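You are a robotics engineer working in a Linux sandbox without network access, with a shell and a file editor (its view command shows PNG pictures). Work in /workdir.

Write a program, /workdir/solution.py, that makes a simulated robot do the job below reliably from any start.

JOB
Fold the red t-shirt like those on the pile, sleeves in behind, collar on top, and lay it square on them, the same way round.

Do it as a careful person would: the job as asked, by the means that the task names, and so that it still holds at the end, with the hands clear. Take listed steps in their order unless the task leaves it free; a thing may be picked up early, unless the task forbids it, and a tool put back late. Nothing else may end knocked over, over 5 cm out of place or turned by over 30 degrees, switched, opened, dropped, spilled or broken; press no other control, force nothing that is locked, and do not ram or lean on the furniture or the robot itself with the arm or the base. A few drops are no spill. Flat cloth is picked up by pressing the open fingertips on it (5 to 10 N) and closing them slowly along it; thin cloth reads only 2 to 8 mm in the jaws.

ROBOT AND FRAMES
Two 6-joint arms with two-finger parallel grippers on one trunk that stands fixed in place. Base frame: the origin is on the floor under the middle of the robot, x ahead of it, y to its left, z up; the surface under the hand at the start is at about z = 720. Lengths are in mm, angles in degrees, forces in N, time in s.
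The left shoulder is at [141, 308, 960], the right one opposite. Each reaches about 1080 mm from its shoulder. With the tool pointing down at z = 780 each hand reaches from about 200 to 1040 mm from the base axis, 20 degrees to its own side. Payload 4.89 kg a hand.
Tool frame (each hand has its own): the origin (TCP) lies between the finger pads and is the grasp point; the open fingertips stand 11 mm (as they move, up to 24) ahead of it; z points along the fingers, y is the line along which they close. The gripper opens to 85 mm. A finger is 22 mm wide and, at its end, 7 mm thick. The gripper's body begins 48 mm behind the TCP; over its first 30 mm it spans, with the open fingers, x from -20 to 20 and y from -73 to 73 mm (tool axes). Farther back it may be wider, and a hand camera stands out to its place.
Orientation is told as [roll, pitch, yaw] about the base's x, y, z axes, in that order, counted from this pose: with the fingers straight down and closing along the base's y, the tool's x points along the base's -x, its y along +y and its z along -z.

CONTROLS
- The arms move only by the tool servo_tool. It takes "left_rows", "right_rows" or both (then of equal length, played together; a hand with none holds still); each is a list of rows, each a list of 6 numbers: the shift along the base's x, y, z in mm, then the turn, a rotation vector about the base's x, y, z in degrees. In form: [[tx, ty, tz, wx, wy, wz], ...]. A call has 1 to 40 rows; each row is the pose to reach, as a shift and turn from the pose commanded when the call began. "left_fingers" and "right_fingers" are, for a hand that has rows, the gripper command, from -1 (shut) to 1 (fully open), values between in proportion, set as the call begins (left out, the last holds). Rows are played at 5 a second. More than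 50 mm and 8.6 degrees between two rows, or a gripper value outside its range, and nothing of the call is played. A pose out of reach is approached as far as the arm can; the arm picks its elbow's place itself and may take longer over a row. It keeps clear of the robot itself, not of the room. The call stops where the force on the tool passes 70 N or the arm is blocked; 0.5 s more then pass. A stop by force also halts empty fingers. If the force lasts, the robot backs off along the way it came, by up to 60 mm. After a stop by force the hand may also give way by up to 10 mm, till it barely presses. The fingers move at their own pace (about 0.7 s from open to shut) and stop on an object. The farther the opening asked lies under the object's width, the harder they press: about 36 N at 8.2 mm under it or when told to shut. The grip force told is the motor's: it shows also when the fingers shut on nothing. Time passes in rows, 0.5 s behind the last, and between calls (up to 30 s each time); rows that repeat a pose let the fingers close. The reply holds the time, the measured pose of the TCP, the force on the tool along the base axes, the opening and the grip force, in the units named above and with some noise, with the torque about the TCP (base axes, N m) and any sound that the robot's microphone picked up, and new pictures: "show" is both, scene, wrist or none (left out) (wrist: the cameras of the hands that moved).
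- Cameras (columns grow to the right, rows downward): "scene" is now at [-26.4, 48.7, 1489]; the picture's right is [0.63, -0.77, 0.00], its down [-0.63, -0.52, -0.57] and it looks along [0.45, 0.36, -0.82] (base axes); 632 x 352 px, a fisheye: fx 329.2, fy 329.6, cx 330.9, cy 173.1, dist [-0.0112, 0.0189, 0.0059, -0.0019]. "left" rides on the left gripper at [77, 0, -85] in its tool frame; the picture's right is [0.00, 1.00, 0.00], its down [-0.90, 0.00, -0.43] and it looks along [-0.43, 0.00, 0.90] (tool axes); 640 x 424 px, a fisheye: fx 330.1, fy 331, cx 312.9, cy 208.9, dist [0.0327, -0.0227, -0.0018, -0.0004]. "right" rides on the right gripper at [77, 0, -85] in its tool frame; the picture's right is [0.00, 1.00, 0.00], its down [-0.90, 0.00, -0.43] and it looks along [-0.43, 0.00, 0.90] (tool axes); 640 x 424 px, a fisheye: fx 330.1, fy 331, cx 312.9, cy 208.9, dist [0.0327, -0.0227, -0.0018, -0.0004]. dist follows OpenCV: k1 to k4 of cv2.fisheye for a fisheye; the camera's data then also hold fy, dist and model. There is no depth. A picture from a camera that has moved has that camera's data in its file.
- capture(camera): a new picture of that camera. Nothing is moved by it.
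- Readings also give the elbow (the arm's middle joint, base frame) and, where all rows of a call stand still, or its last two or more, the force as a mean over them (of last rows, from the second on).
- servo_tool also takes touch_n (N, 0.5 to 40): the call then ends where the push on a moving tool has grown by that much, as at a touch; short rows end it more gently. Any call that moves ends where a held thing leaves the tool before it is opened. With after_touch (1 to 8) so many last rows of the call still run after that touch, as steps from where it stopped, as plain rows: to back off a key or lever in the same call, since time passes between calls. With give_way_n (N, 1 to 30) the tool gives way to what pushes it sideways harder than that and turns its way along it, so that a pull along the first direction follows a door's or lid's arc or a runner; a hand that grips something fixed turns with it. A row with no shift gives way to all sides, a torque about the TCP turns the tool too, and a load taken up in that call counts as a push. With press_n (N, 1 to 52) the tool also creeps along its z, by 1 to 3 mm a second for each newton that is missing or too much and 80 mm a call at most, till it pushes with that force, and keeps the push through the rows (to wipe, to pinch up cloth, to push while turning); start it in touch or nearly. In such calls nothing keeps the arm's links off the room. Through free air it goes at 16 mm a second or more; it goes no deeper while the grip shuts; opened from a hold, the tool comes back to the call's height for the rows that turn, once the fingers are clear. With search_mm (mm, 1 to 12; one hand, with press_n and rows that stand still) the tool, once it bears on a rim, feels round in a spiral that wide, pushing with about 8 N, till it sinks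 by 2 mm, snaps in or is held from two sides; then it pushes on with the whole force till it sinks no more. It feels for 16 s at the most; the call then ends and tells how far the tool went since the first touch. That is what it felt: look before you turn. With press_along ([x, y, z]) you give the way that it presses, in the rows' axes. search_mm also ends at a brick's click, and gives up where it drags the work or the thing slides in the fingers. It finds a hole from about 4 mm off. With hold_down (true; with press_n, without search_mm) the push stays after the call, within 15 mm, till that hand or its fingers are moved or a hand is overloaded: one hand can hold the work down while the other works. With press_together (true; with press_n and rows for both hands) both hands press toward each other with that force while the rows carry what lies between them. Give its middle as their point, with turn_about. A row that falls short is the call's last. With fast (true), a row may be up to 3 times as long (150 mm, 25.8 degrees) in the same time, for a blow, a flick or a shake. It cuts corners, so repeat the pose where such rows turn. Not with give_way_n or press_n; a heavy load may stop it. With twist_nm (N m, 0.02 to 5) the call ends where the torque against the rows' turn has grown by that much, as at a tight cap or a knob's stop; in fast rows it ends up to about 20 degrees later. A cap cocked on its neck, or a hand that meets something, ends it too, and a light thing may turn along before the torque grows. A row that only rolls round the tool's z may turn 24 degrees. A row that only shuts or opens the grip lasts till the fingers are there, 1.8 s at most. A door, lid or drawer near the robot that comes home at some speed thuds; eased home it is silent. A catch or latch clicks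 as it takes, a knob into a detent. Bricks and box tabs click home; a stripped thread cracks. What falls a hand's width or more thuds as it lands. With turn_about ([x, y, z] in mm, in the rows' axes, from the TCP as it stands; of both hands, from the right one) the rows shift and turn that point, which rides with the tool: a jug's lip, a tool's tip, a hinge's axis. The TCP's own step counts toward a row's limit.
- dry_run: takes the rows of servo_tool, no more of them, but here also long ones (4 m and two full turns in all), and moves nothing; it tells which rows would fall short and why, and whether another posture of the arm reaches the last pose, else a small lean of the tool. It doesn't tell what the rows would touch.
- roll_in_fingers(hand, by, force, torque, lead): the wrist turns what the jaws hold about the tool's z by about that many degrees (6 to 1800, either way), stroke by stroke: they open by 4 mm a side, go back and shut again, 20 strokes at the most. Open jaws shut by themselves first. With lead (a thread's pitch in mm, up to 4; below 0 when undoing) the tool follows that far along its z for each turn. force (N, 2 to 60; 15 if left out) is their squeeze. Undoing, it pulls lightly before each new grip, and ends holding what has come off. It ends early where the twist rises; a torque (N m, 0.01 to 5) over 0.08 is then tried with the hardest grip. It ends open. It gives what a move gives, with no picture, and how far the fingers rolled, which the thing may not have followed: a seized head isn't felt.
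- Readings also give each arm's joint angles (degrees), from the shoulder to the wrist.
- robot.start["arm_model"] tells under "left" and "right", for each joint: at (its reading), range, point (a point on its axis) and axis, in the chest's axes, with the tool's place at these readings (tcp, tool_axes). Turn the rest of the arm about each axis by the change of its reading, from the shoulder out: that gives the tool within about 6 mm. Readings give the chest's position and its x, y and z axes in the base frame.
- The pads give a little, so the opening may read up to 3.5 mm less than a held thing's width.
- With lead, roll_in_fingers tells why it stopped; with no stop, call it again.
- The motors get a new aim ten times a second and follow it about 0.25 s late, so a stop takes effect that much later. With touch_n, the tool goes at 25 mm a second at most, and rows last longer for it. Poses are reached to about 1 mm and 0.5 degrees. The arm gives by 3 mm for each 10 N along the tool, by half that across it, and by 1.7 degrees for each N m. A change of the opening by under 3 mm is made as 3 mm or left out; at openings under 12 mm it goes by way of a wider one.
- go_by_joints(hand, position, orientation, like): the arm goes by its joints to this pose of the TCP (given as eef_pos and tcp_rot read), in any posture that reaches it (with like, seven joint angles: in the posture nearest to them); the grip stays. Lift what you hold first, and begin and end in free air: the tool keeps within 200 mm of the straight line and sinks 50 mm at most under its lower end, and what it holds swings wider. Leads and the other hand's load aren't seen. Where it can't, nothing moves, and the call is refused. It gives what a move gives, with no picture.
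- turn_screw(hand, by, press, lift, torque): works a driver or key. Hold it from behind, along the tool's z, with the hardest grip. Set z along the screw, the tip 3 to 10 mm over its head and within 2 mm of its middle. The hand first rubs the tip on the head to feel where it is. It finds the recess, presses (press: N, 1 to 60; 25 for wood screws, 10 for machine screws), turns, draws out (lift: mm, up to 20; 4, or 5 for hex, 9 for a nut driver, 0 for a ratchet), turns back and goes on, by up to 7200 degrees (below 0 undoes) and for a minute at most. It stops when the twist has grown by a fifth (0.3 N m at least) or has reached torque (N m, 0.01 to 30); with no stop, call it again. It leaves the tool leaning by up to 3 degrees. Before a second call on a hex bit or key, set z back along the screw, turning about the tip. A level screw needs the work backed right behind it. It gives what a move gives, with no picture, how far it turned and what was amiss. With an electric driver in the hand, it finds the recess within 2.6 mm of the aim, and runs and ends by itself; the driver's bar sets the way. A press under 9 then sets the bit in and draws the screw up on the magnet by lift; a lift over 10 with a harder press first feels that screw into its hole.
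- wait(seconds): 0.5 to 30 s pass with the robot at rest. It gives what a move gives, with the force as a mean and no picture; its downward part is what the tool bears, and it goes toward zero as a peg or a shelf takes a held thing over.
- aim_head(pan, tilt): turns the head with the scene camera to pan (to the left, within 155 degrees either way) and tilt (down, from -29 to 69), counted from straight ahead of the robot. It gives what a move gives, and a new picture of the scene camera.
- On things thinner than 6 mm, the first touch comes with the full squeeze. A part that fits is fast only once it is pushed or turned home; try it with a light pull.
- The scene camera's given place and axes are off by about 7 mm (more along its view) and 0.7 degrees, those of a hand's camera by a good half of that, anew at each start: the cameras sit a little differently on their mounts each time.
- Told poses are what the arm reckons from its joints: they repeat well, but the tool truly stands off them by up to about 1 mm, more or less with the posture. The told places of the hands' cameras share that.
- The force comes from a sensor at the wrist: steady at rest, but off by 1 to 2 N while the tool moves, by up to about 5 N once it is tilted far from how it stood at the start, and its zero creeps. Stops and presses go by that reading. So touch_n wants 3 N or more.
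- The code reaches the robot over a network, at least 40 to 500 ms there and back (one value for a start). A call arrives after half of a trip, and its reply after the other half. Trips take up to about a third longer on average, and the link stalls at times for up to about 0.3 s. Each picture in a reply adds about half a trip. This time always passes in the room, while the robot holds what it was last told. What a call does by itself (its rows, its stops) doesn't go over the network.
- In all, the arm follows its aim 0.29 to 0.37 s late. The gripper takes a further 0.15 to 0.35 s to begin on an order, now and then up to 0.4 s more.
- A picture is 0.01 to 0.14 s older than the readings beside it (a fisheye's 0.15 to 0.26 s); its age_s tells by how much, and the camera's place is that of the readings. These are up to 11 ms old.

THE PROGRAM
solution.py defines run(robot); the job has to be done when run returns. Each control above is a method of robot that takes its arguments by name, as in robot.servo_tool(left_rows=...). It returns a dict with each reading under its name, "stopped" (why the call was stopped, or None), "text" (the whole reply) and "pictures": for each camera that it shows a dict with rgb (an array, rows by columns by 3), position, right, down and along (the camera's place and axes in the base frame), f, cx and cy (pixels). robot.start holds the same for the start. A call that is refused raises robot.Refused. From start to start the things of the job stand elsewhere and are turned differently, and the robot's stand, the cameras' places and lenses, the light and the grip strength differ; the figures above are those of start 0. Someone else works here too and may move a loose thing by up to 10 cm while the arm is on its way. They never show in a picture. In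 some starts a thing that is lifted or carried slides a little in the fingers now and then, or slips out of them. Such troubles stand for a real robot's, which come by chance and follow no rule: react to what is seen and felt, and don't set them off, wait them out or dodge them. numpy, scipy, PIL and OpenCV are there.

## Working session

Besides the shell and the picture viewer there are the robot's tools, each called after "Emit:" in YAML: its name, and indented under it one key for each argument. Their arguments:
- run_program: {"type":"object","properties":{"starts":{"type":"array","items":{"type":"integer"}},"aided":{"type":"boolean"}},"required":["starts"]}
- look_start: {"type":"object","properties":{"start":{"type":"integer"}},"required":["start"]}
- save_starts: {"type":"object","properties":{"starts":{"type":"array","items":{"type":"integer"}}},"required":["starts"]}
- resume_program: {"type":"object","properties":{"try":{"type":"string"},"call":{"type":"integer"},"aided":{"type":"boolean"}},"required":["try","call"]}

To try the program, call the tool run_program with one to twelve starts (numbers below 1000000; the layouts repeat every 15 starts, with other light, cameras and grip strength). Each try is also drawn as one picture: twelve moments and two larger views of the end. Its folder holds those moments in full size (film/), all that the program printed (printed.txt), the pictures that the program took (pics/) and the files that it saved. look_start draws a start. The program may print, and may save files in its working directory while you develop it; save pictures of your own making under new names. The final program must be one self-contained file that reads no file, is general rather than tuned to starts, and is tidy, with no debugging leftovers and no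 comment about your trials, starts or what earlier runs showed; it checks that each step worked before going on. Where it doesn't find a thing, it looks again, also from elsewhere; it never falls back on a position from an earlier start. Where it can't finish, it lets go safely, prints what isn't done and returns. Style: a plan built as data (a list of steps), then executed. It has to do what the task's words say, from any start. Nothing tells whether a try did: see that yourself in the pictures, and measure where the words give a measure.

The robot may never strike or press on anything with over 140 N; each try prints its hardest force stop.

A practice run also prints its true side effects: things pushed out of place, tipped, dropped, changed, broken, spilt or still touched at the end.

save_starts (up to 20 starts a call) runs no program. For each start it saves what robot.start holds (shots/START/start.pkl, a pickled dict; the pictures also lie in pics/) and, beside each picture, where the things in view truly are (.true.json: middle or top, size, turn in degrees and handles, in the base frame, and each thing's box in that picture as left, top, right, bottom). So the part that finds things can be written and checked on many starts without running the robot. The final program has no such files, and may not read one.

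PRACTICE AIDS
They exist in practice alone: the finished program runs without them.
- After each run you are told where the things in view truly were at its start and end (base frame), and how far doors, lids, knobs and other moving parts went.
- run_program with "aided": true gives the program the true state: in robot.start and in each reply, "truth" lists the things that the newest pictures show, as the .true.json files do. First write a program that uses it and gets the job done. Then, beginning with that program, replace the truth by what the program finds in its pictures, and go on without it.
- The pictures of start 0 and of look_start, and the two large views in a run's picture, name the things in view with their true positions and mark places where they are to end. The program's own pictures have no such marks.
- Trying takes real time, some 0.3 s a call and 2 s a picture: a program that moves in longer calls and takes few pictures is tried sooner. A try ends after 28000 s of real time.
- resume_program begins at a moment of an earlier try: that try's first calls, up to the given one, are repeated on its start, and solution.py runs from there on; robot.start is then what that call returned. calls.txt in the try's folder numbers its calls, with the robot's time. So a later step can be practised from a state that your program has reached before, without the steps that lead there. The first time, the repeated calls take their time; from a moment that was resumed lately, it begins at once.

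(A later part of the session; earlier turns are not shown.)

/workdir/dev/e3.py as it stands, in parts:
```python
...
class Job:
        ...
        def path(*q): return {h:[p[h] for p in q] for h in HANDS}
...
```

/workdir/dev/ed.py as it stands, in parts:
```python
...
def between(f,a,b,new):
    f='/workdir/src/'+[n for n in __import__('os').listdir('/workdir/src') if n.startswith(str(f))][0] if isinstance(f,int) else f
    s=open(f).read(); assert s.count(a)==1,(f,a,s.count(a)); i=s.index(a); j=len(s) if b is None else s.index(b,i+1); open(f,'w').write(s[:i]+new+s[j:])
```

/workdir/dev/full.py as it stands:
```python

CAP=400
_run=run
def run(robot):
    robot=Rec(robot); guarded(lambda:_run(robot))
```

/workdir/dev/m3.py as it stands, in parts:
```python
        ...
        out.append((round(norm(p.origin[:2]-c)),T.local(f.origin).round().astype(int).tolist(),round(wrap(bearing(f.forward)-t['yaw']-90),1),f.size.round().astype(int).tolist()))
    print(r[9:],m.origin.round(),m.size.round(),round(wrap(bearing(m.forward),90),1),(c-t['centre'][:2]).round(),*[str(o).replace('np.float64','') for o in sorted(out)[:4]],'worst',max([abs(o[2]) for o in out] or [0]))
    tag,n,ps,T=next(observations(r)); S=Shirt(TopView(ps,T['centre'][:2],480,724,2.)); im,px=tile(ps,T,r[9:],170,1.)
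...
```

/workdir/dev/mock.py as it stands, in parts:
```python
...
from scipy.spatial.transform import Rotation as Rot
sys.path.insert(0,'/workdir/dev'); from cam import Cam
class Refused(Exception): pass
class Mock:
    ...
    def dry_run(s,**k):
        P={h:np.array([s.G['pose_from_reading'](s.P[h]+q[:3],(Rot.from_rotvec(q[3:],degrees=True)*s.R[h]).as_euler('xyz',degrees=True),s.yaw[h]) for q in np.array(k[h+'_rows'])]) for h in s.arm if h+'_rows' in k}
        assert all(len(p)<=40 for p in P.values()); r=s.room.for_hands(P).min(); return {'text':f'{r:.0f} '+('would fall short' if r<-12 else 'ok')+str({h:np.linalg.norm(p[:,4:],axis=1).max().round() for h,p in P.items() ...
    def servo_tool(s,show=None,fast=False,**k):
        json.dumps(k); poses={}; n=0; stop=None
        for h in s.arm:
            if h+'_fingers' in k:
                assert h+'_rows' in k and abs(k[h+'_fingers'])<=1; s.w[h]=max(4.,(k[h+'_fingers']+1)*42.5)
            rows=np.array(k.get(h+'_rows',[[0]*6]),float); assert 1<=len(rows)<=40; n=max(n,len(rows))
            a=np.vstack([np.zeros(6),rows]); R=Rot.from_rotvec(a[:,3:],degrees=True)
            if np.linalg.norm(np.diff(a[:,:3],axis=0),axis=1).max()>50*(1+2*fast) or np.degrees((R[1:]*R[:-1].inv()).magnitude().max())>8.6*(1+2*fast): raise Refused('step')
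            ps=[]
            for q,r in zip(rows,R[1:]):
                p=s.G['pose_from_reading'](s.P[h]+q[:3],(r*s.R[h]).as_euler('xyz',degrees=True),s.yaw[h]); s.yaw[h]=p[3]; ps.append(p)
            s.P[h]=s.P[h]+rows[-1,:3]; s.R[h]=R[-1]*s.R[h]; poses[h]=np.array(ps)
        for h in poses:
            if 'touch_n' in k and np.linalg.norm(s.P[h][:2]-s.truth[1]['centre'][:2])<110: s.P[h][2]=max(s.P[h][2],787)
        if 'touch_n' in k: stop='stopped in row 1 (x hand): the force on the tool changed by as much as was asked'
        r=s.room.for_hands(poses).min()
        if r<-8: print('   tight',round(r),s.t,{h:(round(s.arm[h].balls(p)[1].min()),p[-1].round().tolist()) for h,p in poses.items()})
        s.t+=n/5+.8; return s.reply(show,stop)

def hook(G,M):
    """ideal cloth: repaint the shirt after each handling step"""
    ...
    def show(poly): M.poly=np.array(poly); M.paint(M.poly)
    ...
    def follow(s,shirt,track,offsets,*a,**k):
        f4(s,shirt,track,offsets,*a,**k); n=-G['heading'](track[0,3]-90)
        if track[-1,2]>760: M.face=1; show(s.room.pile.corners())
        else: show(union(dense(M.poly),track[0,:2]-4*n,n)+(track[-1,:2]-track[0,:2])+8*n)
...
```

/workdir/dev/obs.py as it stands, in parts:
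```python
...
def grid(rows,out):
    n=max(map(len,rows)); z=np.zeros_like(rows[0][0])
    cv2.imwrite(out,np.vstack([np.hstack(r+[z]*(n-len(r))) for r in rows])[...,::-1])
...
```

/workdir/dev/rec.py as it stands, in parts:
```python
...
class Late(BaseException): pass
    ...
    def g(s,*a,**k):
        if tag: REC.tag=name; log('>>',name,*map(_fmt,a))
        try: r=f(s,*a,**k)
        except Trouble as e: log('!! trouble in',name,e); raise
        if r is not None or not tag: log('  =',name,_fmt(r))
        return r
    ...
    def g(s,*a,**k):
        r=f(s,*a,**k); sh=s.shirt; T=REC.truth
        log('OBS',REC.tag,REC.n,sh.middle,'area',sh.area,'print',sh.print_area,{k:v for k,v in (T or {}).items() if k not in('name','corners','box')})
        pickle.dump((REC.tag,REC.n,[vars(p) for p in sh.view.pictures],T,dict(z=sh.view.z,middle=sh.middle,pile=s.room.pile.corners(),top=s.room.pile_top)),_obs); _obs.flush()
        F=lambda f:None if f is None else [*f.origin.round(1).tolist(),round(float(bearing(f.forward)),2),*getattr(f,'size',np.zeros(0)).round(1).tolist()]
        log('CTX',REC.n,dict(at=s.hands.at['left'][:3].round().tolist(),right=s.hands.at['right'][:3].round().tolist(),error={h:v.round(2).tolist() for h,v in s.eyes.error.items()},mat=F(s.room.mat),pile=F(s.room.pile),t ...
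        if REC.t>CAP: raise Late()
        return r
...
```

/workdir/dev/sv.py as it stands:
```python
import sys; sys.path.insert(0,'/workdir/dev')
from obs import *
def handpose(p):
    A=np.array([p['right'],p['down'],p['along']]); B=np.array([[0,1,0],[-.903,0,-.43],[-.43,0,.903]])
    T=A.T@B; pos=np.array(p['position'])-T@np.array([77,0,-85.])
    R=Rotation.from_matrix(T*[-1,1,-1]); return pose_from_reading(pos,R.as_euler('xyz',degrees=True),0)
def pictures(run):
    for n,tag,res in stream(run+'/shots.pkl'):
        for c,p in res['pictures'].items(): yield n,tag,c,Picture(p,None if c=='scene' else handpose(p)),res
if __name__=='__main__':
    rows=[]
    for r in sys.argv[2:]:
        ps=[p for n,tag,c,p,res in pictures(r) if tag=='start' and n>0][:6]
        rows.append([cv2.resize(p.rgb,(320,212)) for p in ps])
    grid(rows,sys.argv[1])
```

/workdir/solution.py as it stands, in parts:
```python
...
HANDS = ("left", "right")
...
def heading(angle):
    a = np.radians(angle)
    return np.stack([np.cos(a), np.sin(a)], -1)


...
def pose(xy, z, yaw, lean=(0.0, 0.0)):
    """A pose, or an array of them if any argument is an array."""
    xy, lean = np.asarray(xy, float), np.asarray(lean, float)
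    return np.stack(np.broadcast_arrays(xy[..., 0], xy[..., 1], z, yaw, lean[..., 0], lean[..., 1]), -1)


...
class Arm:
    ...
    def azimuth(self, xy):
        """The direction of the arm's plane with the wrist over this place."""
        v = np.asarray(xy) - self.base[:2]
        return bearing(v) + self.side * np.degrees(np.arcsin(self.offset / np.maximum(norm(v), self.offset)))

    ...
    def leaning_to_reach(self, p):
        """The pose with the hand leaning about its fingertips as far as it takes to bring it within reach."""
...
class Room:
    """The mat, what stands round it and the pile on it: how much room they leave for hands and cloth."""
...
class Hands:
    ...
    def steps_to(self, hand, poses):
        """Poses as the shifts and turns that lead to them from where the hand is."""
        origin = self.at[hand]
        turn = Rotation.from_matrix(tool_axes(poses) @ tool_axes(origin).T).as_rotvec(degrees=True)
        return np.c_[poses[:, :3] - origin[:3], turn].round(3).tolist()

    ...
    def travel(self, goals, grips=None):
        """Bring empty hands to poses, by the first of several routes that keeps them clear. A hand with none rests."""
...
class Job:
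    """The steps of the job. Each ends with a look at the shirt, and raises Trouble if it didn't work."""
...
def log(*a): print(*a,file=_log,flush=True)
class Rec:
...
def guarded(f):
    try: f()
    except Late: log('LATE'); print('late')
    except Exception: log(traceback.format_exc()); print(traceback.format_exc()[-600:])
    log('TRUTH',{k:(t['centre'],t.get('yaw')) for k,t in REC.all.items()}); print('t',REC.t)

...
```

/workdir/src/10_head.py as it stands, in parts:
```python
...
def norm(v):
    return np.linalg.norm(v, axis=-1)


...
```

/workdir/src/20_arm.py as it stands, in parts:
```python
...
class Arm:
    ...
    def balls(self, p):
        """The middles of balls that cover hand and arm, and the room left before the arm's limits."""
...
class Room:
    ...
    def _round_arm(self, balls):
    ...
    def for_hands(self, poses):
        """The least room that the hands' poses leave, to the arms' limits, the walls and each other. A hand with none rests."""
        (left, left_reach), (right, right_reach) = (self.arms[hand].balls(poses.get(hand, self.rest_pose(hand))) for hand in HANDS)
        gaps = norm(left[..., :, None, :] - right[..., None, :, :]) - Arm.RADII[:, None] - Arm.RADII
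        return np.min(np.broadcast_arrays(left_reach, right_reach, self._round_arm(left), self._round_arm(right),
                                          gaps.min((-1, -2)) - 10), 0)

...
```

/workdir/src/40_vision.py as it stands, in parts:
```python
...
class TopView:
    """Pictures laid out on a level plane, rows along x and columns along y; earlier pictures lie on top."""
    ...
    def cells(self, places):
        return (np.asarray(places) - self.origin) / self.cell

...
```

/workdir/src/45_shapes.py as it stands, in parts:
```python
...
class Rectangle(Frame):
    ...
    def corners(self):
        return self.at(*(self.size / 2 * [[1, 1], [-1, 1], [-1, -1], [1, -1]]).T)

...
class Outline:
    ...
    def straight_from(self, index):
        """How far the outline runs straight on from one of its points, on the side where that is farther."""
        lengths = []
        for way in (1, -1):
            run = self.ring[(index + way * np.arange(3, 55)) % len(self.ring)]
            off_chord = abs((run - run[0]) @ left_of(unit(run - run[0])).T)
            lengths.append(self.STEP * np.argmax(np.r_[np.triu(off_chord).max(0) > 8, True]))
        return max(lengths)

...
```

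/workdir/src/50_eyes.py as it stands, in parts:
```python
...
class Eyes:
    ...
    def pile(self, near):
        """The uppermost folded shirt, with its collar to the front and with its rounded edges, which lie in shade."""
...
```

View /workdir/view/a.png

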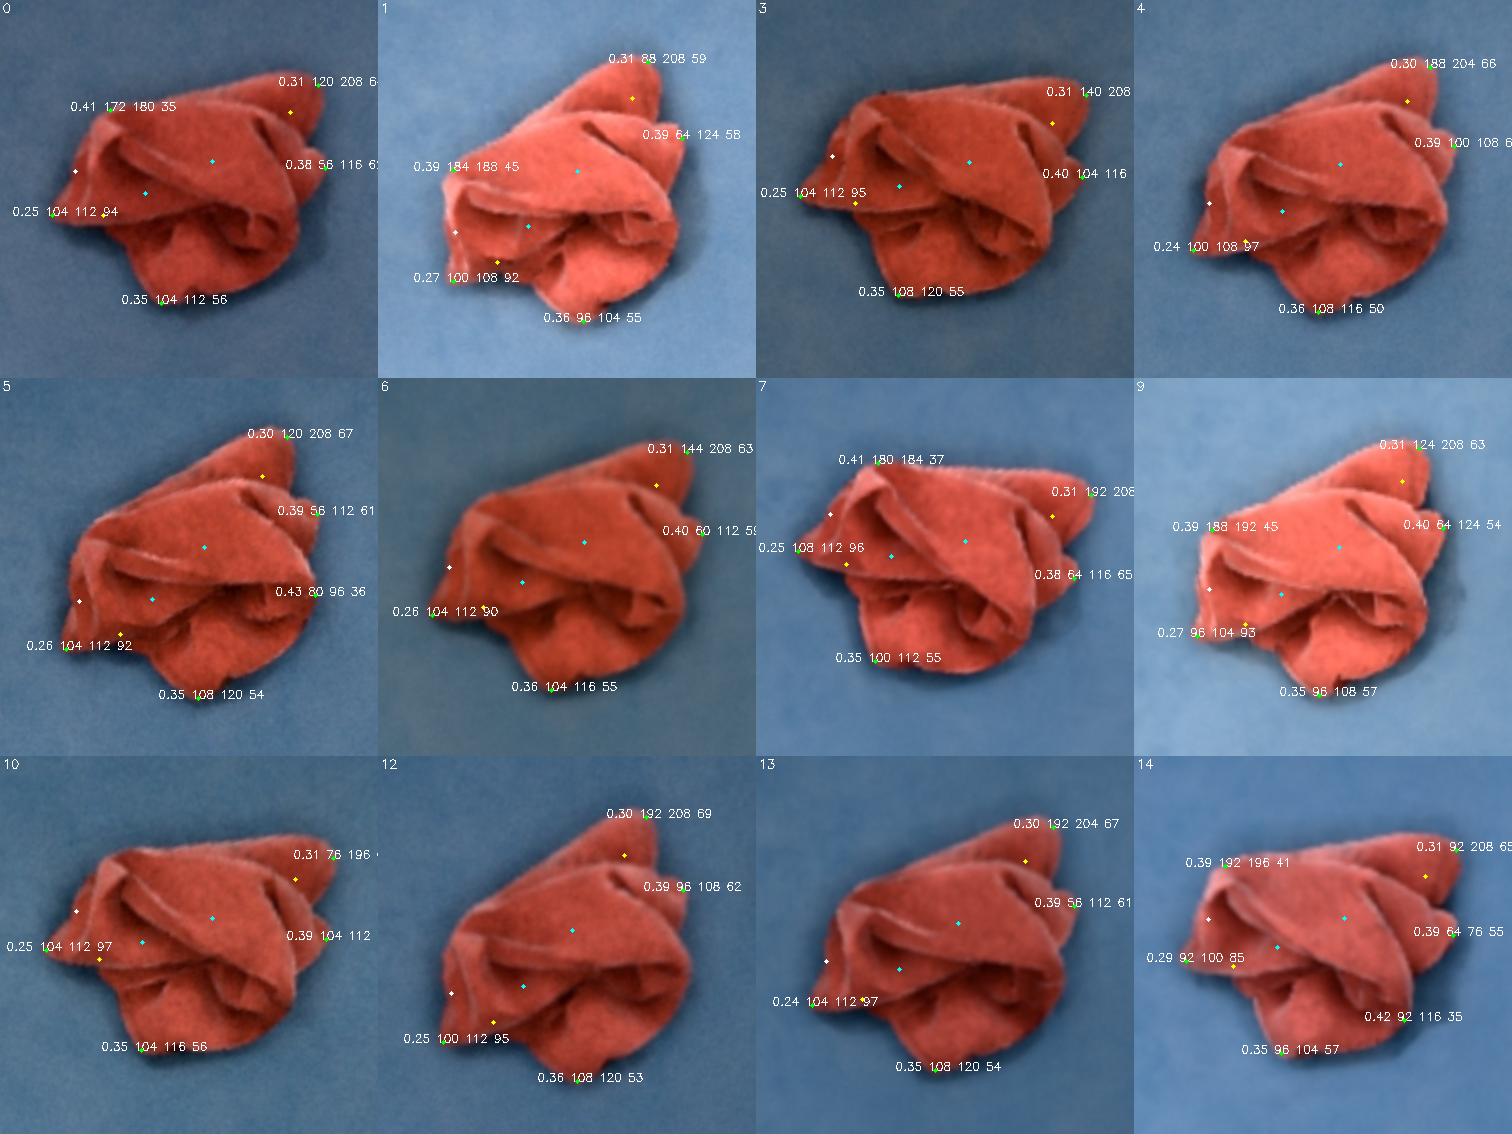

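```bash
cd /workdir && python3 - <<'E'
import sys; sys.path.insert(0,'/workdir/dev'); from ed import *
sub(45,'max(0) > 8, True','max(0) > 12, True')
f='/workdir/dev/mock.py'
s=open(f).read(); i=s.index("        if r<-8: print"); j=s.rindex('\n',0,i-1); print(s[j:i])
between(f,"        if r<-8: print","        s.t+=n/5","""        if r<-8:
            i=np.argmin(s.room.for_hands(poses)); B=[s.arm[h].balls(poses[h][min(i,len(poses[h])-1)]) for h in s.arm]; g=np.linalg.norm(B[0][0][:,None]-B[1][0][None],axis=-1)-s.G['Arm'].RADII[:,None]-s.G['Arm'].RADII
            print('   tight',round(r),round(s.t),s.G['REC'].tag,'row',i,n,'gap',round(g.min()),np.array(np.unravel_index(g.argmin(),g.shape)),[(round(b[1]),round(s.room._round_arm(b[0]))) for b in B],[p[min(i,len(p)-1)].round().astype(int).tolist() for p in poses.values()])
""")
sub(f,"show(s.room.pile.corners())","c=s.room.pile.corners(); M.show(c.mean(0)+(c-c.mean(0))*1.08+20*G['unit'](c.mean(0)))")
E
python3 dev/build.py dev/full.py && time python3 dev/mock.py 0 1 2 3 4 5 6 7 8 9 10 11 12 13 14 2>&1 | cut -c1-220; for i in 0 1 2 3 4 5 6 7 8 9 10 11 12 13 14; do echo $i $(grep "dry:\|_pile R" /tmp/mock/log$i.txt | sed 's/np.float64//g;s/R(.*//;s/left//;s/right//' | cut -c1-60 | head -9); done
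```

```text
        r=s.room.for_hands(poses).min()

start 0
   spread 470 [801. 329.] 165.0
   spread 440 [761. 289.] -180.0
   spread 290 [401. 289.] 0.0
   tight -12 120 fold_side row 7 8 gap -2 [14  7] [(204, 346), (35, 114)] [[761, 388, 811, 1, 0, 0], [396, 384, 811, 1, 0, 0]]
Could not fold its left side in behind: the hands have no room for this fold.
   tight -12 123 fold_side row 0 8 gap -2 [14  7] [(204, 346), (35, 114)] [[761, 388, 811, 1, 0, 0], [396, 384, 811, 1, 0, 0]]
   tight -42 125 fold_side row 7 8 gap -32 [14  7] [(186, 337), (20, 160)] [[761, 388, 900, 1, 0, 0], [396, 384, 900, 1, 0, 0]]
   tight -23 127 fold_side row 0 8 gap -13 [14  7] [(159, 398), (20, 160)] [[761, 388, 977, 1, 0, 0], [396, 384, 900, 1, 0, 0]]
   spread 290 [401. 289.] 0.0
   tight -12 160 fold_side row 7 8 gap -2 [14  7] [(204, 346), (35, 114)] [[761, 388, 811, 1, 0, 0], [396, 384, 811, 1, 0, 0]]
Could not fold its left side in behind: the hands have no room for this fold.
   tight -12 162 fold_side row 0 8 gap -2 [14  7] [(204, 346), (35, 114)] [[761, 388, 811, 1, 0, 0], [396, 384, 811, 1, 0, 0]]
   tight -42 164 fold_side row 7 8 gap -32 [14  7] [(186, 337), (20, 160)] [[761, 388, 900, 1, 0, 0], [396, 384, 900, 1, 0, 0]]
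   tight -23 167 fold_side row 0 8 gap -13 [14  7] [(159, 398), (20, 160)] [[761, 388, 977, 1, 0, 0], [396, 384, 900, 1, 0, 0]]
   spread 470 [801. 329.] 165.0
   spread 440 [401. 369.] -15.0
   tight -37 272 hold_by_hem row 2 3 gap -27 [14  4] [(110, 443), (22, 396)] [[651, 399, 1220, -45, 0, 0], [308, 390, 1218, 45, 8, 23]]
   tight -19 274 hold_by_hem row 0 17 gap -9 [14  4] [(132, 419), (27, 373)] [[643, 375, 1196, -45, 0, 0], [317, 368, 1195, 45, 6, 18]]
   spread 290 [ 481. -111.] 90.0
   spread 290 [361.   9.] 45.0
   spread 290 [401. 289.] 0.0
   tight -12 333 fold_side row 7 8 gap -2 [14  7] [(204, 346), (35, 114)] [[761, 387, 811, 1, 0, 0], [396, 384, 811, 1, 0, 0]]
Could not fold its left side in behind: the hands have no room for this fold.
   tight -12 335 fold_side row 0 8 gap -2 [14  7] [(204, 346), (35, 114)] [[761, 387, 811, 1, 0, 0], [396, 384, 811, 1, 0, 0]]
   tight -42 338 fold_side row 7 8 gap -32 [14  7] [(186, 337), (20, 160)] [[761, 387, 900, 1, 0, 0], [396, 384, 900, 1, 0, 0]]
   tight -23 340 fold_side row 0 8 gap -13 [14  7] [(159, 398), (20, 160)] [[761, 387, 977, 1, 0, 0], [396, 384, 900, 1, 0, 0]]
   spread 440 [761. 289.] -180.0
   spread 290 [401. 289.] 0.0
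   tight -12 394 fold_side row 7 8 gap -2 [14  7] [(204, 346), (35, 114)] [[761, 388, 811, 1, 0, 0], [396, 384, 811, 1, 0, 0]]
Could not fold its left side in behind: the hands have no room for this fold.
   tight -12 396 fold_side row 0 8 gap -2 [14  7] [(204, 346), (35, 114)] [[761, 388, 811, 1, 0, 0], [396, 384, 811, 1, 0, 0]]
   tight -42 399 fold_side row 7 8 gap -32 [14  7] [(186, 337), (20, 160)] [[761, 388, 900, 1, 0, 0], [396, 384, 900, 1, 0, 0]]
   tight -23 401 fold_side row 0 8 gap -13 [14  7] [(159, 398), (20, 160)] [[761, 388, 977, 1, 0, 0], [396, 384, 900, 1, 0, 0]]
late
t 408.0
start 1
   spread 470 [831. 140.] -180.0
   spread 440 [831. 140.] -180.0
   spread 290 [351.  60.] 0.0
The folded shirt lies on the pile.
t 176.8
start 2
   spread 470 [ 439. -302.] 30.0
   spread 440 [ 399. -302.] 30.0
   tight -38 113 hold_by_hem row 3 4 gap -28 [ 2 14] [(46, 397), (184, 398)] [[235, -332, 1219, -75, 4, -15], [531, -509, 1220, 15, 0, 0]]
   tight -18 115 hold_by_hem row 0 17 gap -8 [ 2 14] [(31, 382), (197, 383)] [[250, -325, 1204, -75, 2, -10], [532, -492, 1205, 15, 0, 0]]
   spread 290 [639.  18.] -120.0
   tight -39 136 hold_by_hem row 3 4 gap -29 [ 2 14] [(46, 397), (184, 398)] [[235, -332, 1219, -75, 4, -15], [531, -509, 1220, 15, 0, 0]]
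   tight -18 138 hold_by_hem row 0 17 gap -8 [ 2 14] [(31, 382), (197, 383)] [[250, -325, 1204, -75, 2, -10], [532, -492, 1205, 15, 0, 0]]
   spread 290 [639.  18.] -120.0
   tight -39 159 hold_by_hem row 3 4 gap -29 [ 2 14] [(46, 397), (184, 398)] [[235, -332, 1219, -75, 4, -15], [531, -509, 1220, 15, 0, 0]]
   tight -18 161 hold_by_hem row 0 17 gap -8 [ 2 14] [(31, 382), (198, 383)] [[250, -325, 1204, -75, 2, -10], [532, -492, 1205, 15, 0, 0]]
   spread 290 [639.  18.] -120.0
Could not fold it in half and lay it on the pile: the hands have no room for this fold.
   spread 470 [ 439. -342.] 30.0
   spread 440 [679. -22.] -135.0
   spread 290 [ 359. -222.] 15.0
late
t 409.6
start 3
   spread 470 [815. 150.] -180.0
   spread 440 [855. 110.] -180.0
   spread 290 [375. 230.] -15.0
The folded shirt lies on the pile.
t 176.6
start 4
   spread 470 [821. 159.] -180.0
   spread 440 [821. 119.] -180.0
   spread 290 [381.  39.] 15.0
The folded shirt lies on the pile.
t 176.2
start 5
   spread 470 [850. 235.] 165.0
   spread 440 [850. 195.] 165.0
   spread 290 [410. 195.] 0.0
   tight -22 134 fold_side row 8 9 gap -12 [14  7] [(188, 356), (54, 122)] [[770, 358, 846, 1, 0, 0], [404, 355, 846, 1, 0, 0]]
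The folded shirt lies on the pile.
t 222.8
start 6
   spread 470 [791. 230.] -180.0
   spread 440 [791. 230.] -180.0
   spread 290 [431. 230.] 0.0
   tight -24 132 fold_side row 8 9 gap -14 [14  7] [(170, 369), (13, 143)] [[790, 393, 846, 0, 0, 0], [425, 390, 846, 0, 0, 0]]
The folded shirt lies on the pile.
t 180.4
start 7
   spread 470 [840. 160.] -180.0
   spread 440 [840. 120.] 165.0
   spread 290 [360.  80.] 0.0
The folded shirt lies on the pile.
t 176.8
start 8
   spread 470 [ 359. -322.] 15.0
   spread 440 [ 439. -282.] 45.0
   tight -34 134 hold_by_hem row 3 4 gap -24 [ 2 14] [(42, 398), (186, 398)] [[236, -313, 1220, -75, 3, -12], [531, -488, 1220, 15, 0, 0]]
   tight -14 136 hold_by_hem row 0 17 gap -4 [ 2 14] [(30, 383), (199, 383)] [[251, -306, 1205, -75, 2, -7], [532, -471, 1205, 15, 0, 0]]
   spread 290 [639.  38.] -120.0
   tight -34 157 hold_by_hem row 3 4 gap -24 [ 2 14] [(42, 397), (186, 398)] [[236, -313, 1219, -75, 3, -12], [532, -488, 1220, 15, 0, 0]]
   tight -14 159 hold_by_hem row 0 17 gap -4 [ 2 14] [(30, 383), (199, 383)] [[251, -306, 1205, -75, 2, -7], [532, -471, 1205, 15, 0, 0]]
   spread 290 [639.  38.] -120.0
   tight -34 180 hold_by_hem row 3 4 gap -24 [ 2 14] [(42, 397), (186, 398)] [[236, -314, 1219, -75, 3, -12], [531, -488, 1220, 15, 0, 0]]
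   tight -14 182 hold_by_hem row 0 17 gap -4 [ 2 14] [(30, 383), (199, 383)] [[251, -306, 1205, -75, 2, -7], [532, -471, 1205, 15, 0, 0]]
   spread 290 [639.  38.] -120.0
Could not fold its left side in behind: the hands have no room for this fold.
   spread 440 [ 439. -282.] 45.0
   tight -34 233 hold_by_hem row 3 4 gap -24 [ 2 14] [(42, 398), (186, 398)] [[236, -313, 1220, -75, 3, -12], [531, -488, 1220, 15, 0, 0]]
   tight -14 235 hold_by_hem row 0 17 gap -4 [ 2 14] [(30, 383), (199, 383)] [[251, -306, 1205, -75, 2, -7], [532, -471, 1205, 15, 0, 0]]
   spread 290 [639.  38.] -120.0
   tight -34 256 hold_by_hem row 3 4 gap -24 [ 2 14] [(42, 398), (186, 398)] [[236, -314, 1220, -75, 3, -12], [532, -488, 1220, 15, 0, 0]]
   tight -14 258 hold_by_hem row 0 17 gap -4 [ 2 14] [(30, 383), (199, 383)] [[251, -306, 1205, -75, 2, -7], [532, -471, 1205, 15, 0, 0]]
   spread 290 [639.  38.] -120.0
   tight -34 279 hold_by_hem row 3 4 gap -24 [ 2 14] [(42, 398), (186, 398)] [[236, -313, 1220, -75, 3, -12], [532, -488, 1220, 15, 0, 0]]
   tight -14 281 hold_by_hem row 0 17 gap -4 [ 2 14] [(30, 383), (199, 383)] [[251, -306, 1205, -75, 2, -7], [532, -471, 1205, 15, 0, 0]]
   spread 290 [639.  38.] -120.0
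Could not fold its left side in behind: the hands have no room for this fold.
   spread 440 [ 439. -282.] 45.0
   tight -34 332 hold_by_hem row 3 4 gap -24 [ 2 14] [(42, 398), (186, 398)] [[236, -313, 1220, -75, 3, -12], [532, -488, 1220, 15, 0, 0]]
   tight -14 334 hold_by_hem row 0 17 gap -4 [ 2 14] [(30, 383), (199, 383)] [[251, -306, 1205, -75, 2, -7], [532, -471, 1205, 15, 0, 0]]
   spread 290 [639.  38.] -120.0
   tight -37 355 hold_by_hem row 3 4 gap -27 [ 2 14] [(30, 397), (181, 398)] [[235, -352, 1219, -75, 4, -15], [532, -528, 1220, 15, 0, 0]]
   tight -19 357 hold_by_hem row 0 17 gap -9 [ 2 14] [(37, 374), (200, 374)] [[255, -337, 1196, -75, 3, -12], [536, -504, 1196, 15, 0, 0]]
   spread 290 [639.  -2.] -120.0
   tight -34 379 hold_by_hem row 3 4 gap -24 [ 2 14] [(41, 398), (186, 398)] [[236, -314, 1220, -75, 3, -12], [532, -488, 1220, 15, 0, 0]]
   tight -14 380 hold_by_hem row 0 17 gap -4 [ 2 14] [(30, 383), (199, 383)] [[251, -306, 1205, -75, 2, -7], [532, -471, 1205, 15, 0, 0]]
   spread 290 [639.  38.] -120.0
Could not fold its left side in behind: the hands have no room for this fold.
   spread 440 [ 439. -282.] 45.0
late
t 418.6
start 9
   spread 470 [820. 209.] -180.0
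   spread 440 [820. 169.] -180.0
   spread 290 [380. 249.] -15.0
The folded shirt lies on the pile.
t 176.4
start 10
   spread 470 [840. 158.] -180.0
   spread 440 [840. 118.] -180.0
   spread 290 [400.  78.] 15.0
The folded shirt lies on the pile.
t 177.6
start 11
   spread 470 [ 380. -342.] 15.0
   spread 440 [ 460. -342.] 30.0
   tight -41 135 hold_by_hem row 3 4 gap -31 [ 2 14] [(29, 398), (195, 398)] [[217, -334, 1220, -75, 3, -12], [512, -508, 1220, 15, 0, 0]]
   tight -23 137 hold_by_hem row 0 17 gap -13 [ 2 14] [(41, 374), (204, 374)] [[236, -318, 1196, -75, 2, -9], [517, -484, 1196, 15, 0, 0]]
   spread 290 [620.  18.] -120.0
   tight -41 159 hold_by_hem row 3 4 gap -31 [ 2 14] [(29, 398), (195, 398)] [[216, -334, 1220, -75, 3, -12], [512, -508, 1220, 15, 0, 0]]
   tight -23 160 hold_by_hem row 0 17 gap -13 [ 2 14] [(41, 374), (204, 374)] [[236, -318, 1196, -75, 2, -9], [517, -484, 1196, 15, 0, 0]]
   spread 290 [620.  18.] -120.0
   tight -41 182 hold_by_hem row 3 4 gap -31 [ 2 14] [(29, 398), (195, 398)] [[217, -334, 1220, -75, 3, -12], [512, -508, 1220, 15, 0, 0]]
   tight -23 183 hold_by_hem row 0 17 gap -13 [ 2 14] [(41, 374), (204, 374)] [[236, -318, 1196, -75, 2, -9], [517, -484, 1196, 15, 0, 0]]
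   spread 290 [620.  18.] -120.0
Could not fold its left side in behind: the hands have no room for this fold.
   spread 440 [ 420. -302.] 30.0
   tight -41 235 hold_by_hem row 3 4 gap -31 [ 2 14] [(29, 398), (195, 398)] [[217, -334, 1220, -75, 3, -12], [512, -508, 1220, 15, 0, 0]]
   tight -23 236 hold_by_hem row 0 17 gap -13 [ 2 14] [(41, 374), (204, 374)] [[236, -318, 1196, -75, 2, -9], [517, -484, 1196, 15, 0, 0]]
   spread 290 [620.  18.] -120.0
   tight -41 258 hold_by_hem row 3 4 gap -31 [ 2 14] [(29, 398), (195, 398)] [[217, -334, 1220, -75, 3, -12], [512, -508, 1220, 15, 0, 0]]
   tight -23 260 hold_by_hem row 0 17 gap -13 [ 2 14] [(41, 374), (204, 374)] [[236, -318, 1196, -75, 2, -9], [517, -484, 1196, 15, 0, 0]]
   spread 290 [620.  18.] -120.0
   tight -41 281 hold_by_hem row 3 4 gap -31 [ 2 14] [(29, 398), (195, 398)] [[216, -334, 1220, -75, 3, -12], [512, -508, 1220, 15, 0, 0]]
   tight -23 283 hold_by_hem row 0 17 gap -13 [ 2 14] [(41, 374), (204, 374)] [[236, -318, 1196, -75, 2, -9], [517, -484, 1196, 15, 0, 0]]
   spread 290 [620.  18.] -120.0
Could not fold its left side in behind: the hands have no room for this fold.
   spread 440 [ 420. -302.] 30.0
   tight -41 334 hold_by_hem row 3 4 gap -31 [ 2 14] [(29, 397), (195, 398)] [[217, -334, 1219, -75, 3, -12], [512, -508, 1220, 15, 0, 0]]
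   tight -23 336 hold_by_hem row 0 17 gap -13 [ 2 14] [(41, 374), (204, 374)] [[236, -318, 1196, -75, 2, -9], [517, -484, 1196, 15, 0, 0]]
   spread 290 [620.  18.] -120.0
   tight -41 357 hold_by_hem row 3 4 gap -31 [ 2 14] [(29, 397), (195, 398)] [[217, -334, 1219, -75, 3, -12], [512, -508, 1220, 15, 0, 0]]
   tight -23 359 hold_by_hem row 0 17 gap -13 [ 2 14] [(41, 374), (204, 374)] [[236, -318, 1196, -75, 2, -9], [517, -484, 1196, 15, 0, 0]]
   spread 290 [620.  18.] -120.0
   tight -41 381 hold_by_hem row 3 4 gap -31 [ 2 14] [(29, 398), (195, 398)] [[217, -334, 1220, -75, 3, -12], [512, -508, 1220, 15, 0, 0]]
   tight -23 382 hold_by_hem row 0 17 gap -13 [ 2 14] [(41, 374), (204, 374)] [[236, -318, 1196, -75, 2, -9], [517, -484, 1196, 15, 0, 0]]
   spread 290 [620.  18.] -120.0
Could not fold its left side in behind: the hands have no room for this fold.
   spread 440 [ 420. -302.] 30.0
late
t 421.0
start 12
   spread 470 [810. 321.] 165.0
   spread 440 [810. 281.] 165.0
   spread 290 [410. 281.] 0.0
   spread 290 [410. 281.] 0.0
   spread 290 [410. 281.] 0.0
   tight -11 168 fold_side row 7 8 gap -1 [14  7] [(196, 357), (38, 124)] [[771, 380, 811, 0, 0, 0], [406, 377, 811, 0, 0, 0]]
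   tight -26 181 fold_side row 8 9 gap -16 [14  7] [(190, 344), (12, 117)] [[770, 445, 846, 0, 0, 0], [404, 439, 846, 0, 3, 7]]
The folded shirt lies on the pile.
t 232.8
start 13
   spread 470 [831. 139.] -180.0
   spread 440 [831. 139.] -180.0
   spread 290 [391.  59.] 15.0
The folded shirt lies on the pile.
t 177.4
start 14
   spread 470 [810. 139.] -180.0
   spread 440 [810.  99.] -180.0
   spread 290 [370. 139.] 0.0
The folded shirt lies on the pile.
t 178.0
0 dry: -17 would fall short{'': (0.0), '': (8.0)} dry: -17 would fall short{'': (0.0), '': (8.0)} dry: -17 would fall short{'': (0.0), '': (8.0)} dry: -17 would fall short{'': (0.0), '': (8.0)}
1 dry: 30 ok{'': (0.0), '': (0.0)} dry: 35 ok{'': (14.0), '': (14.0)} >> fold_onto_pile dry: 15 ok{'': (28.0), '': (14.0)}
2 dry: 46 ok{'': (0.0), '': (0.0)} dry: 32 ok{'': (28.0), '': (28.0)} >> fold_onto_pile >> turn_onto_pile dry: 16 ok{'': (4.0), '': (0.0)} dry: 24 ok{'': (19.0), '': (28.0)}
3 dry: 13 ok{'': (0.0), '': (28.0)} dry: 12 ok{'': (28.0), '': (28.0)} >> fold_onto_pile dry: 16 ok{'': (28.0), '': (28.0)}
4 dry: 35 ok{'': (0.0), '': (0.0)} dry: 66 ok{'': (14.0), '': (14.0)} >> fold_onto_pile dry: 16 ok{'': (16.0), '': (16.0)}
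5 dry: 4 ok{'': (0.0), '': (0.0)} dry: 13 ok{'': (28.0), '': (28.0)} >> fold_onto_pile >> turn_onto_pile dry: 13 ok{'': (0.0), '': (4.0)} dry: -4 ok{'': (64.0)}
6 dry: 9 ok{'': (0.0), '': (0.0)} dry: 13 ok{'': (28.0), '': (40.0)} >> fold_onto_pile dry: 13 ok{'': (32.0), '': (28.0)}
7 dry: 18 ok{'': (28.0), '': (23.0)} dry: 31 ok{'': (28.0), '': (28.0)} >> fold_onto_pile dry: 15 ok{'': (36.0), '': (28.0)}
8
9 dry: 12 ok{'': (14.0), '': (33.0)} dry: 12 ok{'': (28.0), '': (28.0)} >> fold_onto_pile dry: 14 ok{'': (28.0), '': (28.0)}
10 dry: 26 ok{'': (0.0), '': (0.0)} dry: 51 ok{'': (14.0), '': (14.0)} >> fold_onto_pile dry: 13 ok{'': (35.0), '': (13.0)}
11
12 dry: -11 ok{'': (0.0), '': (8.0)} dry: 13 ok{'': (28.0), '': (48.0)} >> fold_onto_pile dry: -3 ok{'': (12.0), '': (24.0)}
13 dry: 32 ok{'': (0.0), '': (0.0)} dry: 58 ok{'': (14.0), '': (14.0)} >> fold_onto_pile dry: 17 ok{'': (16.0), '': (16.0)}
14 dry: 22 ok{'': (0.0), '': (24.0)} dry: 18 ok{'': (28.0), '': (28.0)} >> fold_onto_pile dry: 12 ok{'': (16.0), '': (8.0)}
real	2m9.553s
user	2m8.634s
sys	0m3.103s
```

```bash
cd /workdir && cat > dev/g1.py <<'E'
import re
def run(robot):
    robot=Rec(robot); J=Job(robot); guarded(J.survey); H=J.hands; H.travel({}); R=Room(H.arms); R.middle=J.room.middle
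    rng=np.random.default_rng(int(abs(robot.start['left_eef_pos'][1]*10))); out=[]; t0=time.time()
    start={h:pose((560,300*H.arms[h].side),1000,0) for h in HANDS}; H.travel(start)
    s=np.linspace(0,1,25)[:,None]
    while len(out)<350 and time.time()-t0<500:
        N=400; mid=np.c_[rng.uniform(300,900,N),rng.uniform(-450,450,N)]; ang=rng.uniform(-20,200,N); z=np.where(rng.random(N)<.6,rng.uniform(750,1000,N),rng.uniform(1000,1230,N))
        gap=np.where(rng.random(N)<.5,rng.uniform(60,140,N),rng.uniform(140,450,N)); E={}
        for h,a in H.arms.items():
            xy=mid+a.side*gap[:,None]/2*heading(ang); az=a.azimuth(xy)
            E[h]=a.leaning_to_reach(pose(xy,z,az+rng.uniform(-140,140,N),rng.normal(0,14,(N,2))*(rng.random((N,1))<.5)))
        reach=np.minimum(*[H.arms[h].balls(E[h])[1] for h in HANDS]); r=R.for_hands(E)
        for i in np.flatnonzero((reach>10)&(r<-40)&(r>-130))[:12]:
            for _ in range(20):
                A={h:a.leaning_to_reach(E[h][i]+np.r_[a.side*rng.uniform(40,130)*heading(ang[i]*.5+45)+rng.normal(0,50,2),0,0,0,0]) for h,a in H.arms.items()}
                lead={h:start[h]+s*(A[h]-start[h]) for h in HANDS}
                if R.for_hands(lead).min()>25: break
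            else: continue
            P={h:np.vstack([lead[h][[8,16]],A[h]+s*(E[h][i]-A[h])]) for h in HANDS}
            if min(H.arms[h].balls(P[h])[1].min() for h in HANDS)<5: continue
            try: t=robot._r.dry_run(**{h+'_rows':H.steps_to(h,p) for h,p in P.items()})['text']
            except robot.Refused as e: log(e); continue
            out.append((P,t))
    pickle.dump((robot.start['arm_model'],out),open('dry.pkl','wb')); print(len(out),time.time()-t0)
E
python3 dev/build.py dev/g1.py && sed -i 's/<350/<3/' solution.py && python3 dev/mock.py 2 | tail -3; python3 dev/build.py dev/g1.py
```

```text
start 2
t 30.2
12 0.19073843955993652
```

Emit:
run_program:
  starts: [2,8,11,0]
  aided: true

```text
start 2: the program ran to its end; ended at 65 s after 381 calls; force stops 0; side effects: none; picture: runs/014_start2/film.png
truly, at the start (base frame, mm): red t-shirt middle [587.0, -317.0, 746.0], its own corners (two of the hem, then the upper outer ends) [[601.0, -330.0, 721.0], [589.0, -264.0, 721.0], [581.0, -223.0, 725.0], [624.0, -409.0, 721.0]], the middle of its top edge [626.0, -209.0, 721.0], 24% lying open; folded teal t-shirt middle [384.0, -684.0, 751.0], turned -145.0 degrees; folded yellow t-shirt middle [382.0, -683.0, 730.0], turned -147.0 degrees
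truly, at the end (base frame, mm): red t-shirt middle [587.0, -317.0, 746.0], its own corners (two of the hem, then the upper outer ends) [[601.0, -330.0, 721.0], [589.0, -264.0, 721.0], [581.0, -223.0, 725.0], [624.0, -409.0, 721.0]], the middle of its top edge [626.0, -209.0, 721.0], 24% lying open
t 32.5
353 226.82990050315857

start 8: the program crashed; ended at 38 s after 28 calls; force stops 1, the hardest at 90 N; side effects: none; picture: runs/014_start8/film.png
truly, at the start (base frame, mm): red t-shirt middle [440.0, -408.0, 746.0], its own corners (two of the hem, then the upper outer ends) [[452.0, -423.0, 721.0], [454.0, -356.0, 721.0], [454.0, -314.0, 725.0], [457.0, -505.0, 721.0]], the middle of its top edge [501.0, -310.0, 721.0], 24% lying open
truly, at the end (base frame, mm): red t-shirt middle [440.0, -408.0, 746.0], its own corners (two of the hem, then the upper outer ends) [[452.0, -423.0, 721.0], [454.0, -356.0, 721.0], [454.0, -314.0, 725.0], [457.0, -505.0, 721.0]], the middle of its top edge [501.0, -310.0, 721.0], 24% lying open
t 33.1
Traceback (most recent call last):
  File "solution.py", line 1467, in run
    start={h:pose((560,300*H.arms[h].side),1000,0) for h in HANDS}; H.travel(start)
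                                                                    ~~~~~~~~^^^^^^^
  File "solution.py", line 343, in travel
    raise Trouble("an arm did not get where it was sent")
<run_path>.Trouble: an arm did not get where it was sent

start 11: the program crashed; ended at 39 s after 28 calls; force stops 2, the hardest at 70 N; side effects: none; picture: runs/014_start11/film.png
truly, at the start (base frame, mm): red t-shirt middle [566.0, -467.0, 746.0], its own corners (two of the hem, then the upper outer ends) [[573.0, -485.0, 721.0], [595.0, -422.0, 721.0], [609.0, -382.0, 725.0], [552.0, -565.0, 721.0]], the middle of its top edge [655.0, -393.0, 721.0], 24% lying open; folded teal t-shirt middle [173.0, -756.0, 751.0], turned -111.0 degrees; folded yellow t-shirt middle [172.0, -753.0, 730.0], turned -113.0 degrees
truly, at the end (base frame, mm): red t-shirt middle [566.0, -467.0, 746.0], its own corners (two of the hem, then the upper outer ends) [[573.0, -485.0, 721.0], [595.0, -422.0, 721.0], [609.0, -382.0, 725.0], [552.0, -565.0, 721.0]], the middle of its top edge [655.0, -393.0, 721.0], 24% lying open
t 33.4
Traceback (most recent call last):
  File "solution.py", line 1467, in run
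    start={h:pose((560,300*H.arms[h].side),1000,0) for h in HANDS}; H.travel(start)
                                                                    ~~~~~~~~^^^^^^^
  File "solution.py", line 343, in travel
    raise Trouble("an arm did not get where it was sent")
<run_path>.Trouble: an arm did not get where it was sent

start 0: the program ran to its end; ended at 61 s after 388 calls; force stops 0; side effects: none; picture: runs/014_start0/film.png
truly, at the start (base frame, mm): red t-shirt middle [660.0, 274.0, 746.0], its own corners (two of the hem, then the upper outer ends) [[677.0, 266.0, 721.0], [648.0, 326.0, 721.0], [628.0, 364.0, 725.0], [721.0, 196.0, 721.0]], the middle of its top edge [668.0, 389.0, 721.0], 24% lying open; folded teal t-shirt middle [822.0, -91.0, 751.0], turned -85.0 degrees; folded yellow t-shirt middle [823.0, -85.0, 730.0], turned -87.0 degrees
truly, at the end (base frame, mm): red t-shirt middle [660.0, 274.0, 746.0], its own corners (two of the hem, then the upper outer ends) [[677.0, 266.0, 721.0], [648.0, 326.0, 721.0], [628.0, 364.0, 725.0], [721.0, 196.0, 721.0]], the middle of its top edge [668.0, 389.0, 721.0], 24% lying open; green game deck middle [480.0, -565.0, 760.0], turned -90.0 degrees; frog game leaflet middle [733.0, -585.0, 853.0], turned -90.0 degrees; deck rest middle [480.0, -565.0, 731.0], turned -90.0 degrees; game leg middle [320.0, -517.0, 770.0], turned -90.0 degrees; folded teal t-shirt middle [822.0, -91.0, 751.0], turned -85.0 degrees; folded yellow t-shirt middle [823.0, -85.0, 730.0], turned -87.0 degrees; game leg middle [320.0, -569.0, 770.0], turned -90.0 degrees
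t 33.4
360 215.6824061870575
```

```bash
cd /workdir && for i in 2 8 11 0; do echo == $i; grep -v "CTX" runs/014_start$i/log.txt | cut -c1-250 | grep "=\s\|STOP\|TRUTH\|touch\|OBS" | grep -v "^#.*left=1.0 right=1.0  |" ; grep CTX runs/014_start$i/log.txt | cut -c1-330; done; tail -5 runs/014_start8/log.txt | cut -c1-300; python3 - <<'E'
import sys; sys.path.insert(0,'dev')
from sv import *
ims=[]
for i in (2,8,11,0):
    ps=[p for n,tag,c,p,res in pictures(f'runs/014_start{i}') if n>0][:6]
    v=TopView(ps,(450,-200),900,720,3.5); im=np.ascontiguousarray(v.rgb[::-1,::-1]); n=len(im); px=lambda p:tuple(int(round(x)) for x in (n-1-v.cells(np.array(p)[:2]))[::-1])
    c=eval([l for l in open(f'runs/014_start{i}/log.txt') if l.startswith('CTX')][0].split(' ',2)[2])
    for k in('mat','pile'):
        R=Rectangle(c[k][:2],heading(c[k][2]),*c[k][3:]); cv2.polylines(im,[np.array([px(q) for q in R.corners()])],True,(255,255,0),1)
    for q in((141,308),(141,-308),(0,0),(560,300)): cv2.circle(im,px(q),4,(0,255,0),-1)
    ims.append(im)
grid([ims[:2],ims[2:]],'view/a.png')
E
```

```text
== 2
  = mat R([ 480.7 -350.6] 45.4 [1204.4  809.6])
  = spot_pile [ 383.6 -684.6]
#12 [32] t=15.9 n=22 touch_n=3.5 touch |r 383 -685 784.8 r 0 0 -60 F 0 -0 0 w0.0
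  = feel_height 759.80
  = pile R([ 383.  -684.5] -54.8 [228.1 188.7])
OBS survey 26 [ 577.7 -310. ] area 34032.0 print 0.0 {'centre': [587.0, -317.0, 746.0], 'top_z': 793.0, 'own_corners': [[601.0, -330.0, 721.0], [589.0, -264.0, 721.0], [581.0, -223.0, 725.0], [624.0, -409.0, 721.0]], 'lies_open': 0.24, 'neck': [626.0
TRUTH {'red t-shirt': ([587.0, -317.0, 746.0], None), 'folded teal t-shirt': ([384.0, -684.0, 751.0], -145.0), 'folded yellow t-shirt': ([382.0, -683.0, 730.0], -147.0)}
CTX 26 {'at': [479.0, -79.0, 1220.0], 'right': [483.0, -389.0, 1220.0], 'error': {'left': [-8.59, 0.88], 'right': [2.93, -1.15]}, 'mat': [480.7, -350.6, 45.4, 1204.4, 809.6], 'pile': [383.0, -684.5, -54.83, 228.1, 188.7], 'top': 759.8000365540391, 'near': [578.0, -310.0], 'z': 725.0, 'frame': None, 'laid': None, 'moves': []}
== 8
  = mat R([ 376.5 -398. ] 45.5 [1206.2  802.3])
  = spot_pile [ 215.4 -757.6]
#12 [32] t=16.0 n=22 touch_n=3.5 touch |r 215 -756 780.0 r 0 0 -74 F -0 2 7 w0.0
  = feel_height 755.00
  = pile R([ 215.6 -750.9] -53.7 [230.4 189.2])
OBS survey 26 [ 433.7 -404.7] area 33920.0 print 0.0 {'centre': [440.0, -408.0, 746.0], 'top_z': 793.0, 'own_corners': [[452.0, -423.0, 721.0], [454.0, -356.0, 721.0], [454.0, -314.0, 725.0], [457.0, -505.0, 721.0]], 'lies_open': 0.24, 'neck': [501.0
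TRUTH {'red t-shirt': ([440.0, -408.0, 746.0], None), 'folded teal t-shirt': ([218.0, -753.0, 751.0], -145.0), 'folded yellow t-shirt': ([216.0, -752.0, 730.0], -148.0)}
#28 [76] t=38.4 n=9  STOP stopped in row 9 (left hand): the force on the tool passed its limit at 90 N (the readings are from after the stop); the commanded pose is now the measured one |l 544 297 1053.0 r 4 -0 -2 F -1 -2 5 w84.1 |r 558 -372 1031.8 r
CTX 26 {'at': [380.0, -149.0, 1220.0], 'right': [407.0, -466.0, 1220.0], 'error': {'left': [7.66, -10.45], 'right': [5.57, -7.28]}, 'mat': [376.5, -398.0, 45.51, 1206.2, 802.3], 'pile': [215.6, -750.9, -53.67, 230.4, 189.2], 'top': 755.0, 'near': [434.0, -405.0], 'z': 725.0, 'frame': None, 'laid': None, 'moves': []}
== 11
  = mat R([ 406.8 -495.6] 45.7 [1196.4  793.6])
  = spot_pile [ 170.4 -755.6]
#12 [35] t=17.0 n=22 touch_n=3.5 STOP stopped in row 20 (right hand): the force on the tool passed its limit at 70 N (the readings are from after the stop); the commanded pose is now the measured one |r 170 -755 781.2 r 0 0 -77 F -0 1 5 w0.0
  = feel_height 756.20
  = pile R([ 173.8 -759.3] -18.2 [234.5 190.1])
OBS survey 26 [ 574.5 -475.1] area 35316.0 print 0.0 {'centre': [566.0, -467.0, 746.0], 'top_z': 793.0, 'own_corners': [[573.0, -485.0, 721.0], [595.0, -422.0, 721.0], [609.0, -382.0, 725.0], [552.0, -565.0, 721.0]], 'lies_open': 0.24, 'neck': [655.0
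TRUTH {'red t-shirt': ([566.0, -467.0, 746.0], None), 'folded teal t-shirt': ([173.0, -756.0, 751.0], -111.0), 'folded yellow t-shirt': ([172.0, -753.0, 730.0], -113.0)}
#28 [79] t=38.8 n=10  STOP stopped in row 9 (left hand): the force on the tool passed its limit at 70 N (the readings are from after the stop); the commanded pose is now the measured one |l 531 284 1060.1 r 0 1 -7 F 0 -0 1 w85.6 |r 547 -466 1058.7 r 
CTX 26 {'at': [433.0, -127.0, 1220.0], 'right': [465.0, -538.0, 1220.0], 'error': {'left': [0.0, 0.0], 'right': [-2.85, 2.1]}, 'mat': [406.8, -495.6, 45.71, 1196.4, 793.6], 'pile': [173.8, -759.3, -18.25, 234.5, 190.1], 'top': 756.2000731080474, 'near': [574.0, -475.0], 'z': 725.0, 'frame': None, 'laid': None, 'moves': []}
== 0
  = mat R([631.5 246.6] -0.1 [ 781.3 1191.7])
  = spot_pile [806.2 -88.2]
#12 [34] t=17.0 n=22 touch_n=3.5 touch |r 806 -88 784.4 r 0 0 -6 F 0 -0 -0 w0.0
  = feel_height 759.40
  = pile R([820.8 -92.5] 5.5 [224.5 187.1])
OBS survey 26 [654.4 285.9] area 35352.0 print 0.0 {'centre': [660.0, 274.0, 746.0], 'top_z': 793.0, 'own_corners': [[677.0, 266.0, 721.0], [648.0, 326.0, 721.0], [628.0, 364.0, 725.0], [721.0, 196.0, 721.0]], 'lies_open': 0.24, 'neck': [668.0, 389.0
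TRUTH {'red t-shirt': ([660.0, 274.0, 746.0], None), 'folded teal t-shirt': ([822.0, -91.0, 751.0], -85.0), 'folded yellow t-shirt': ([823.0, -85.0, 730.0], -87.0), 'green game deck': ([480.0, -565.0, 760.0], -90.0), 'game leg': ([320.0, -517.0, 770.
CTX 26 {'at': [569.0, 350.0, 1220.0], 'right': [527.0, 34.0, 1220.0], 'error': {'left': [-2.31, 3.64], 'right': [0.2, 7.93]}, 'mat': [631.5, 246.6, -0.07, 781.3, 1191.7], 'pile': [820.8, -92.5, 5.55, 224.5, 187.1], 'top': 759.4001827699777, 'near': [654.0, 286.0], 'z': 725.0, 'frame': None, 'laid': None, 'moves': []}
CTX 26 {'at': [380.0, -149.0, 1220.0], 'right': [407.0, -466.0, 1220.0], 'error': {'left': [7.66, -10.45], 'right': [5.57, -7.28]}, 'mat': [376.5, -398.0, 45.51, 1206.2, 802.3], 'pile': [215.6, -750.9, -53.67, 230.4, 189.2], 'top': 755.0, 'near': [434.0, -405.0], 'z': 725.0, 'frame': None, 'laid': N
TRUTH {'red t-shirt': ([440.0, -408.0, 746.0], None), 'folded teal t-shirt': ([218.0, -753.0, 751.0], -145.0), 'folded yellow t-shirt': ([216.0, -752.0, 730.0], -148.0)}
#27 [73] t=35.7 n=8   |l 453 246 1219.8 r -0 -0 -24 F 0 -0 0 w85.1 |r 385 -704 1219.0 r 0 0 -41 F -0 0 -0 w84.8
#28 [76] t=38.4 n=9  STOP stopped in row 9 (left hand): the force on the tool passed its limit at 90 N (the readings are from after the stop); the commanded pose is now the measured one |l 544 297 1053.0 r 4 -0 -2 F -1 -2 5 w84.1 |r 558 -372 1031.8 r -1 0 -6 F -0 1 -0 w84.8
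      stops so far: 1, the hardest at 90 N
```

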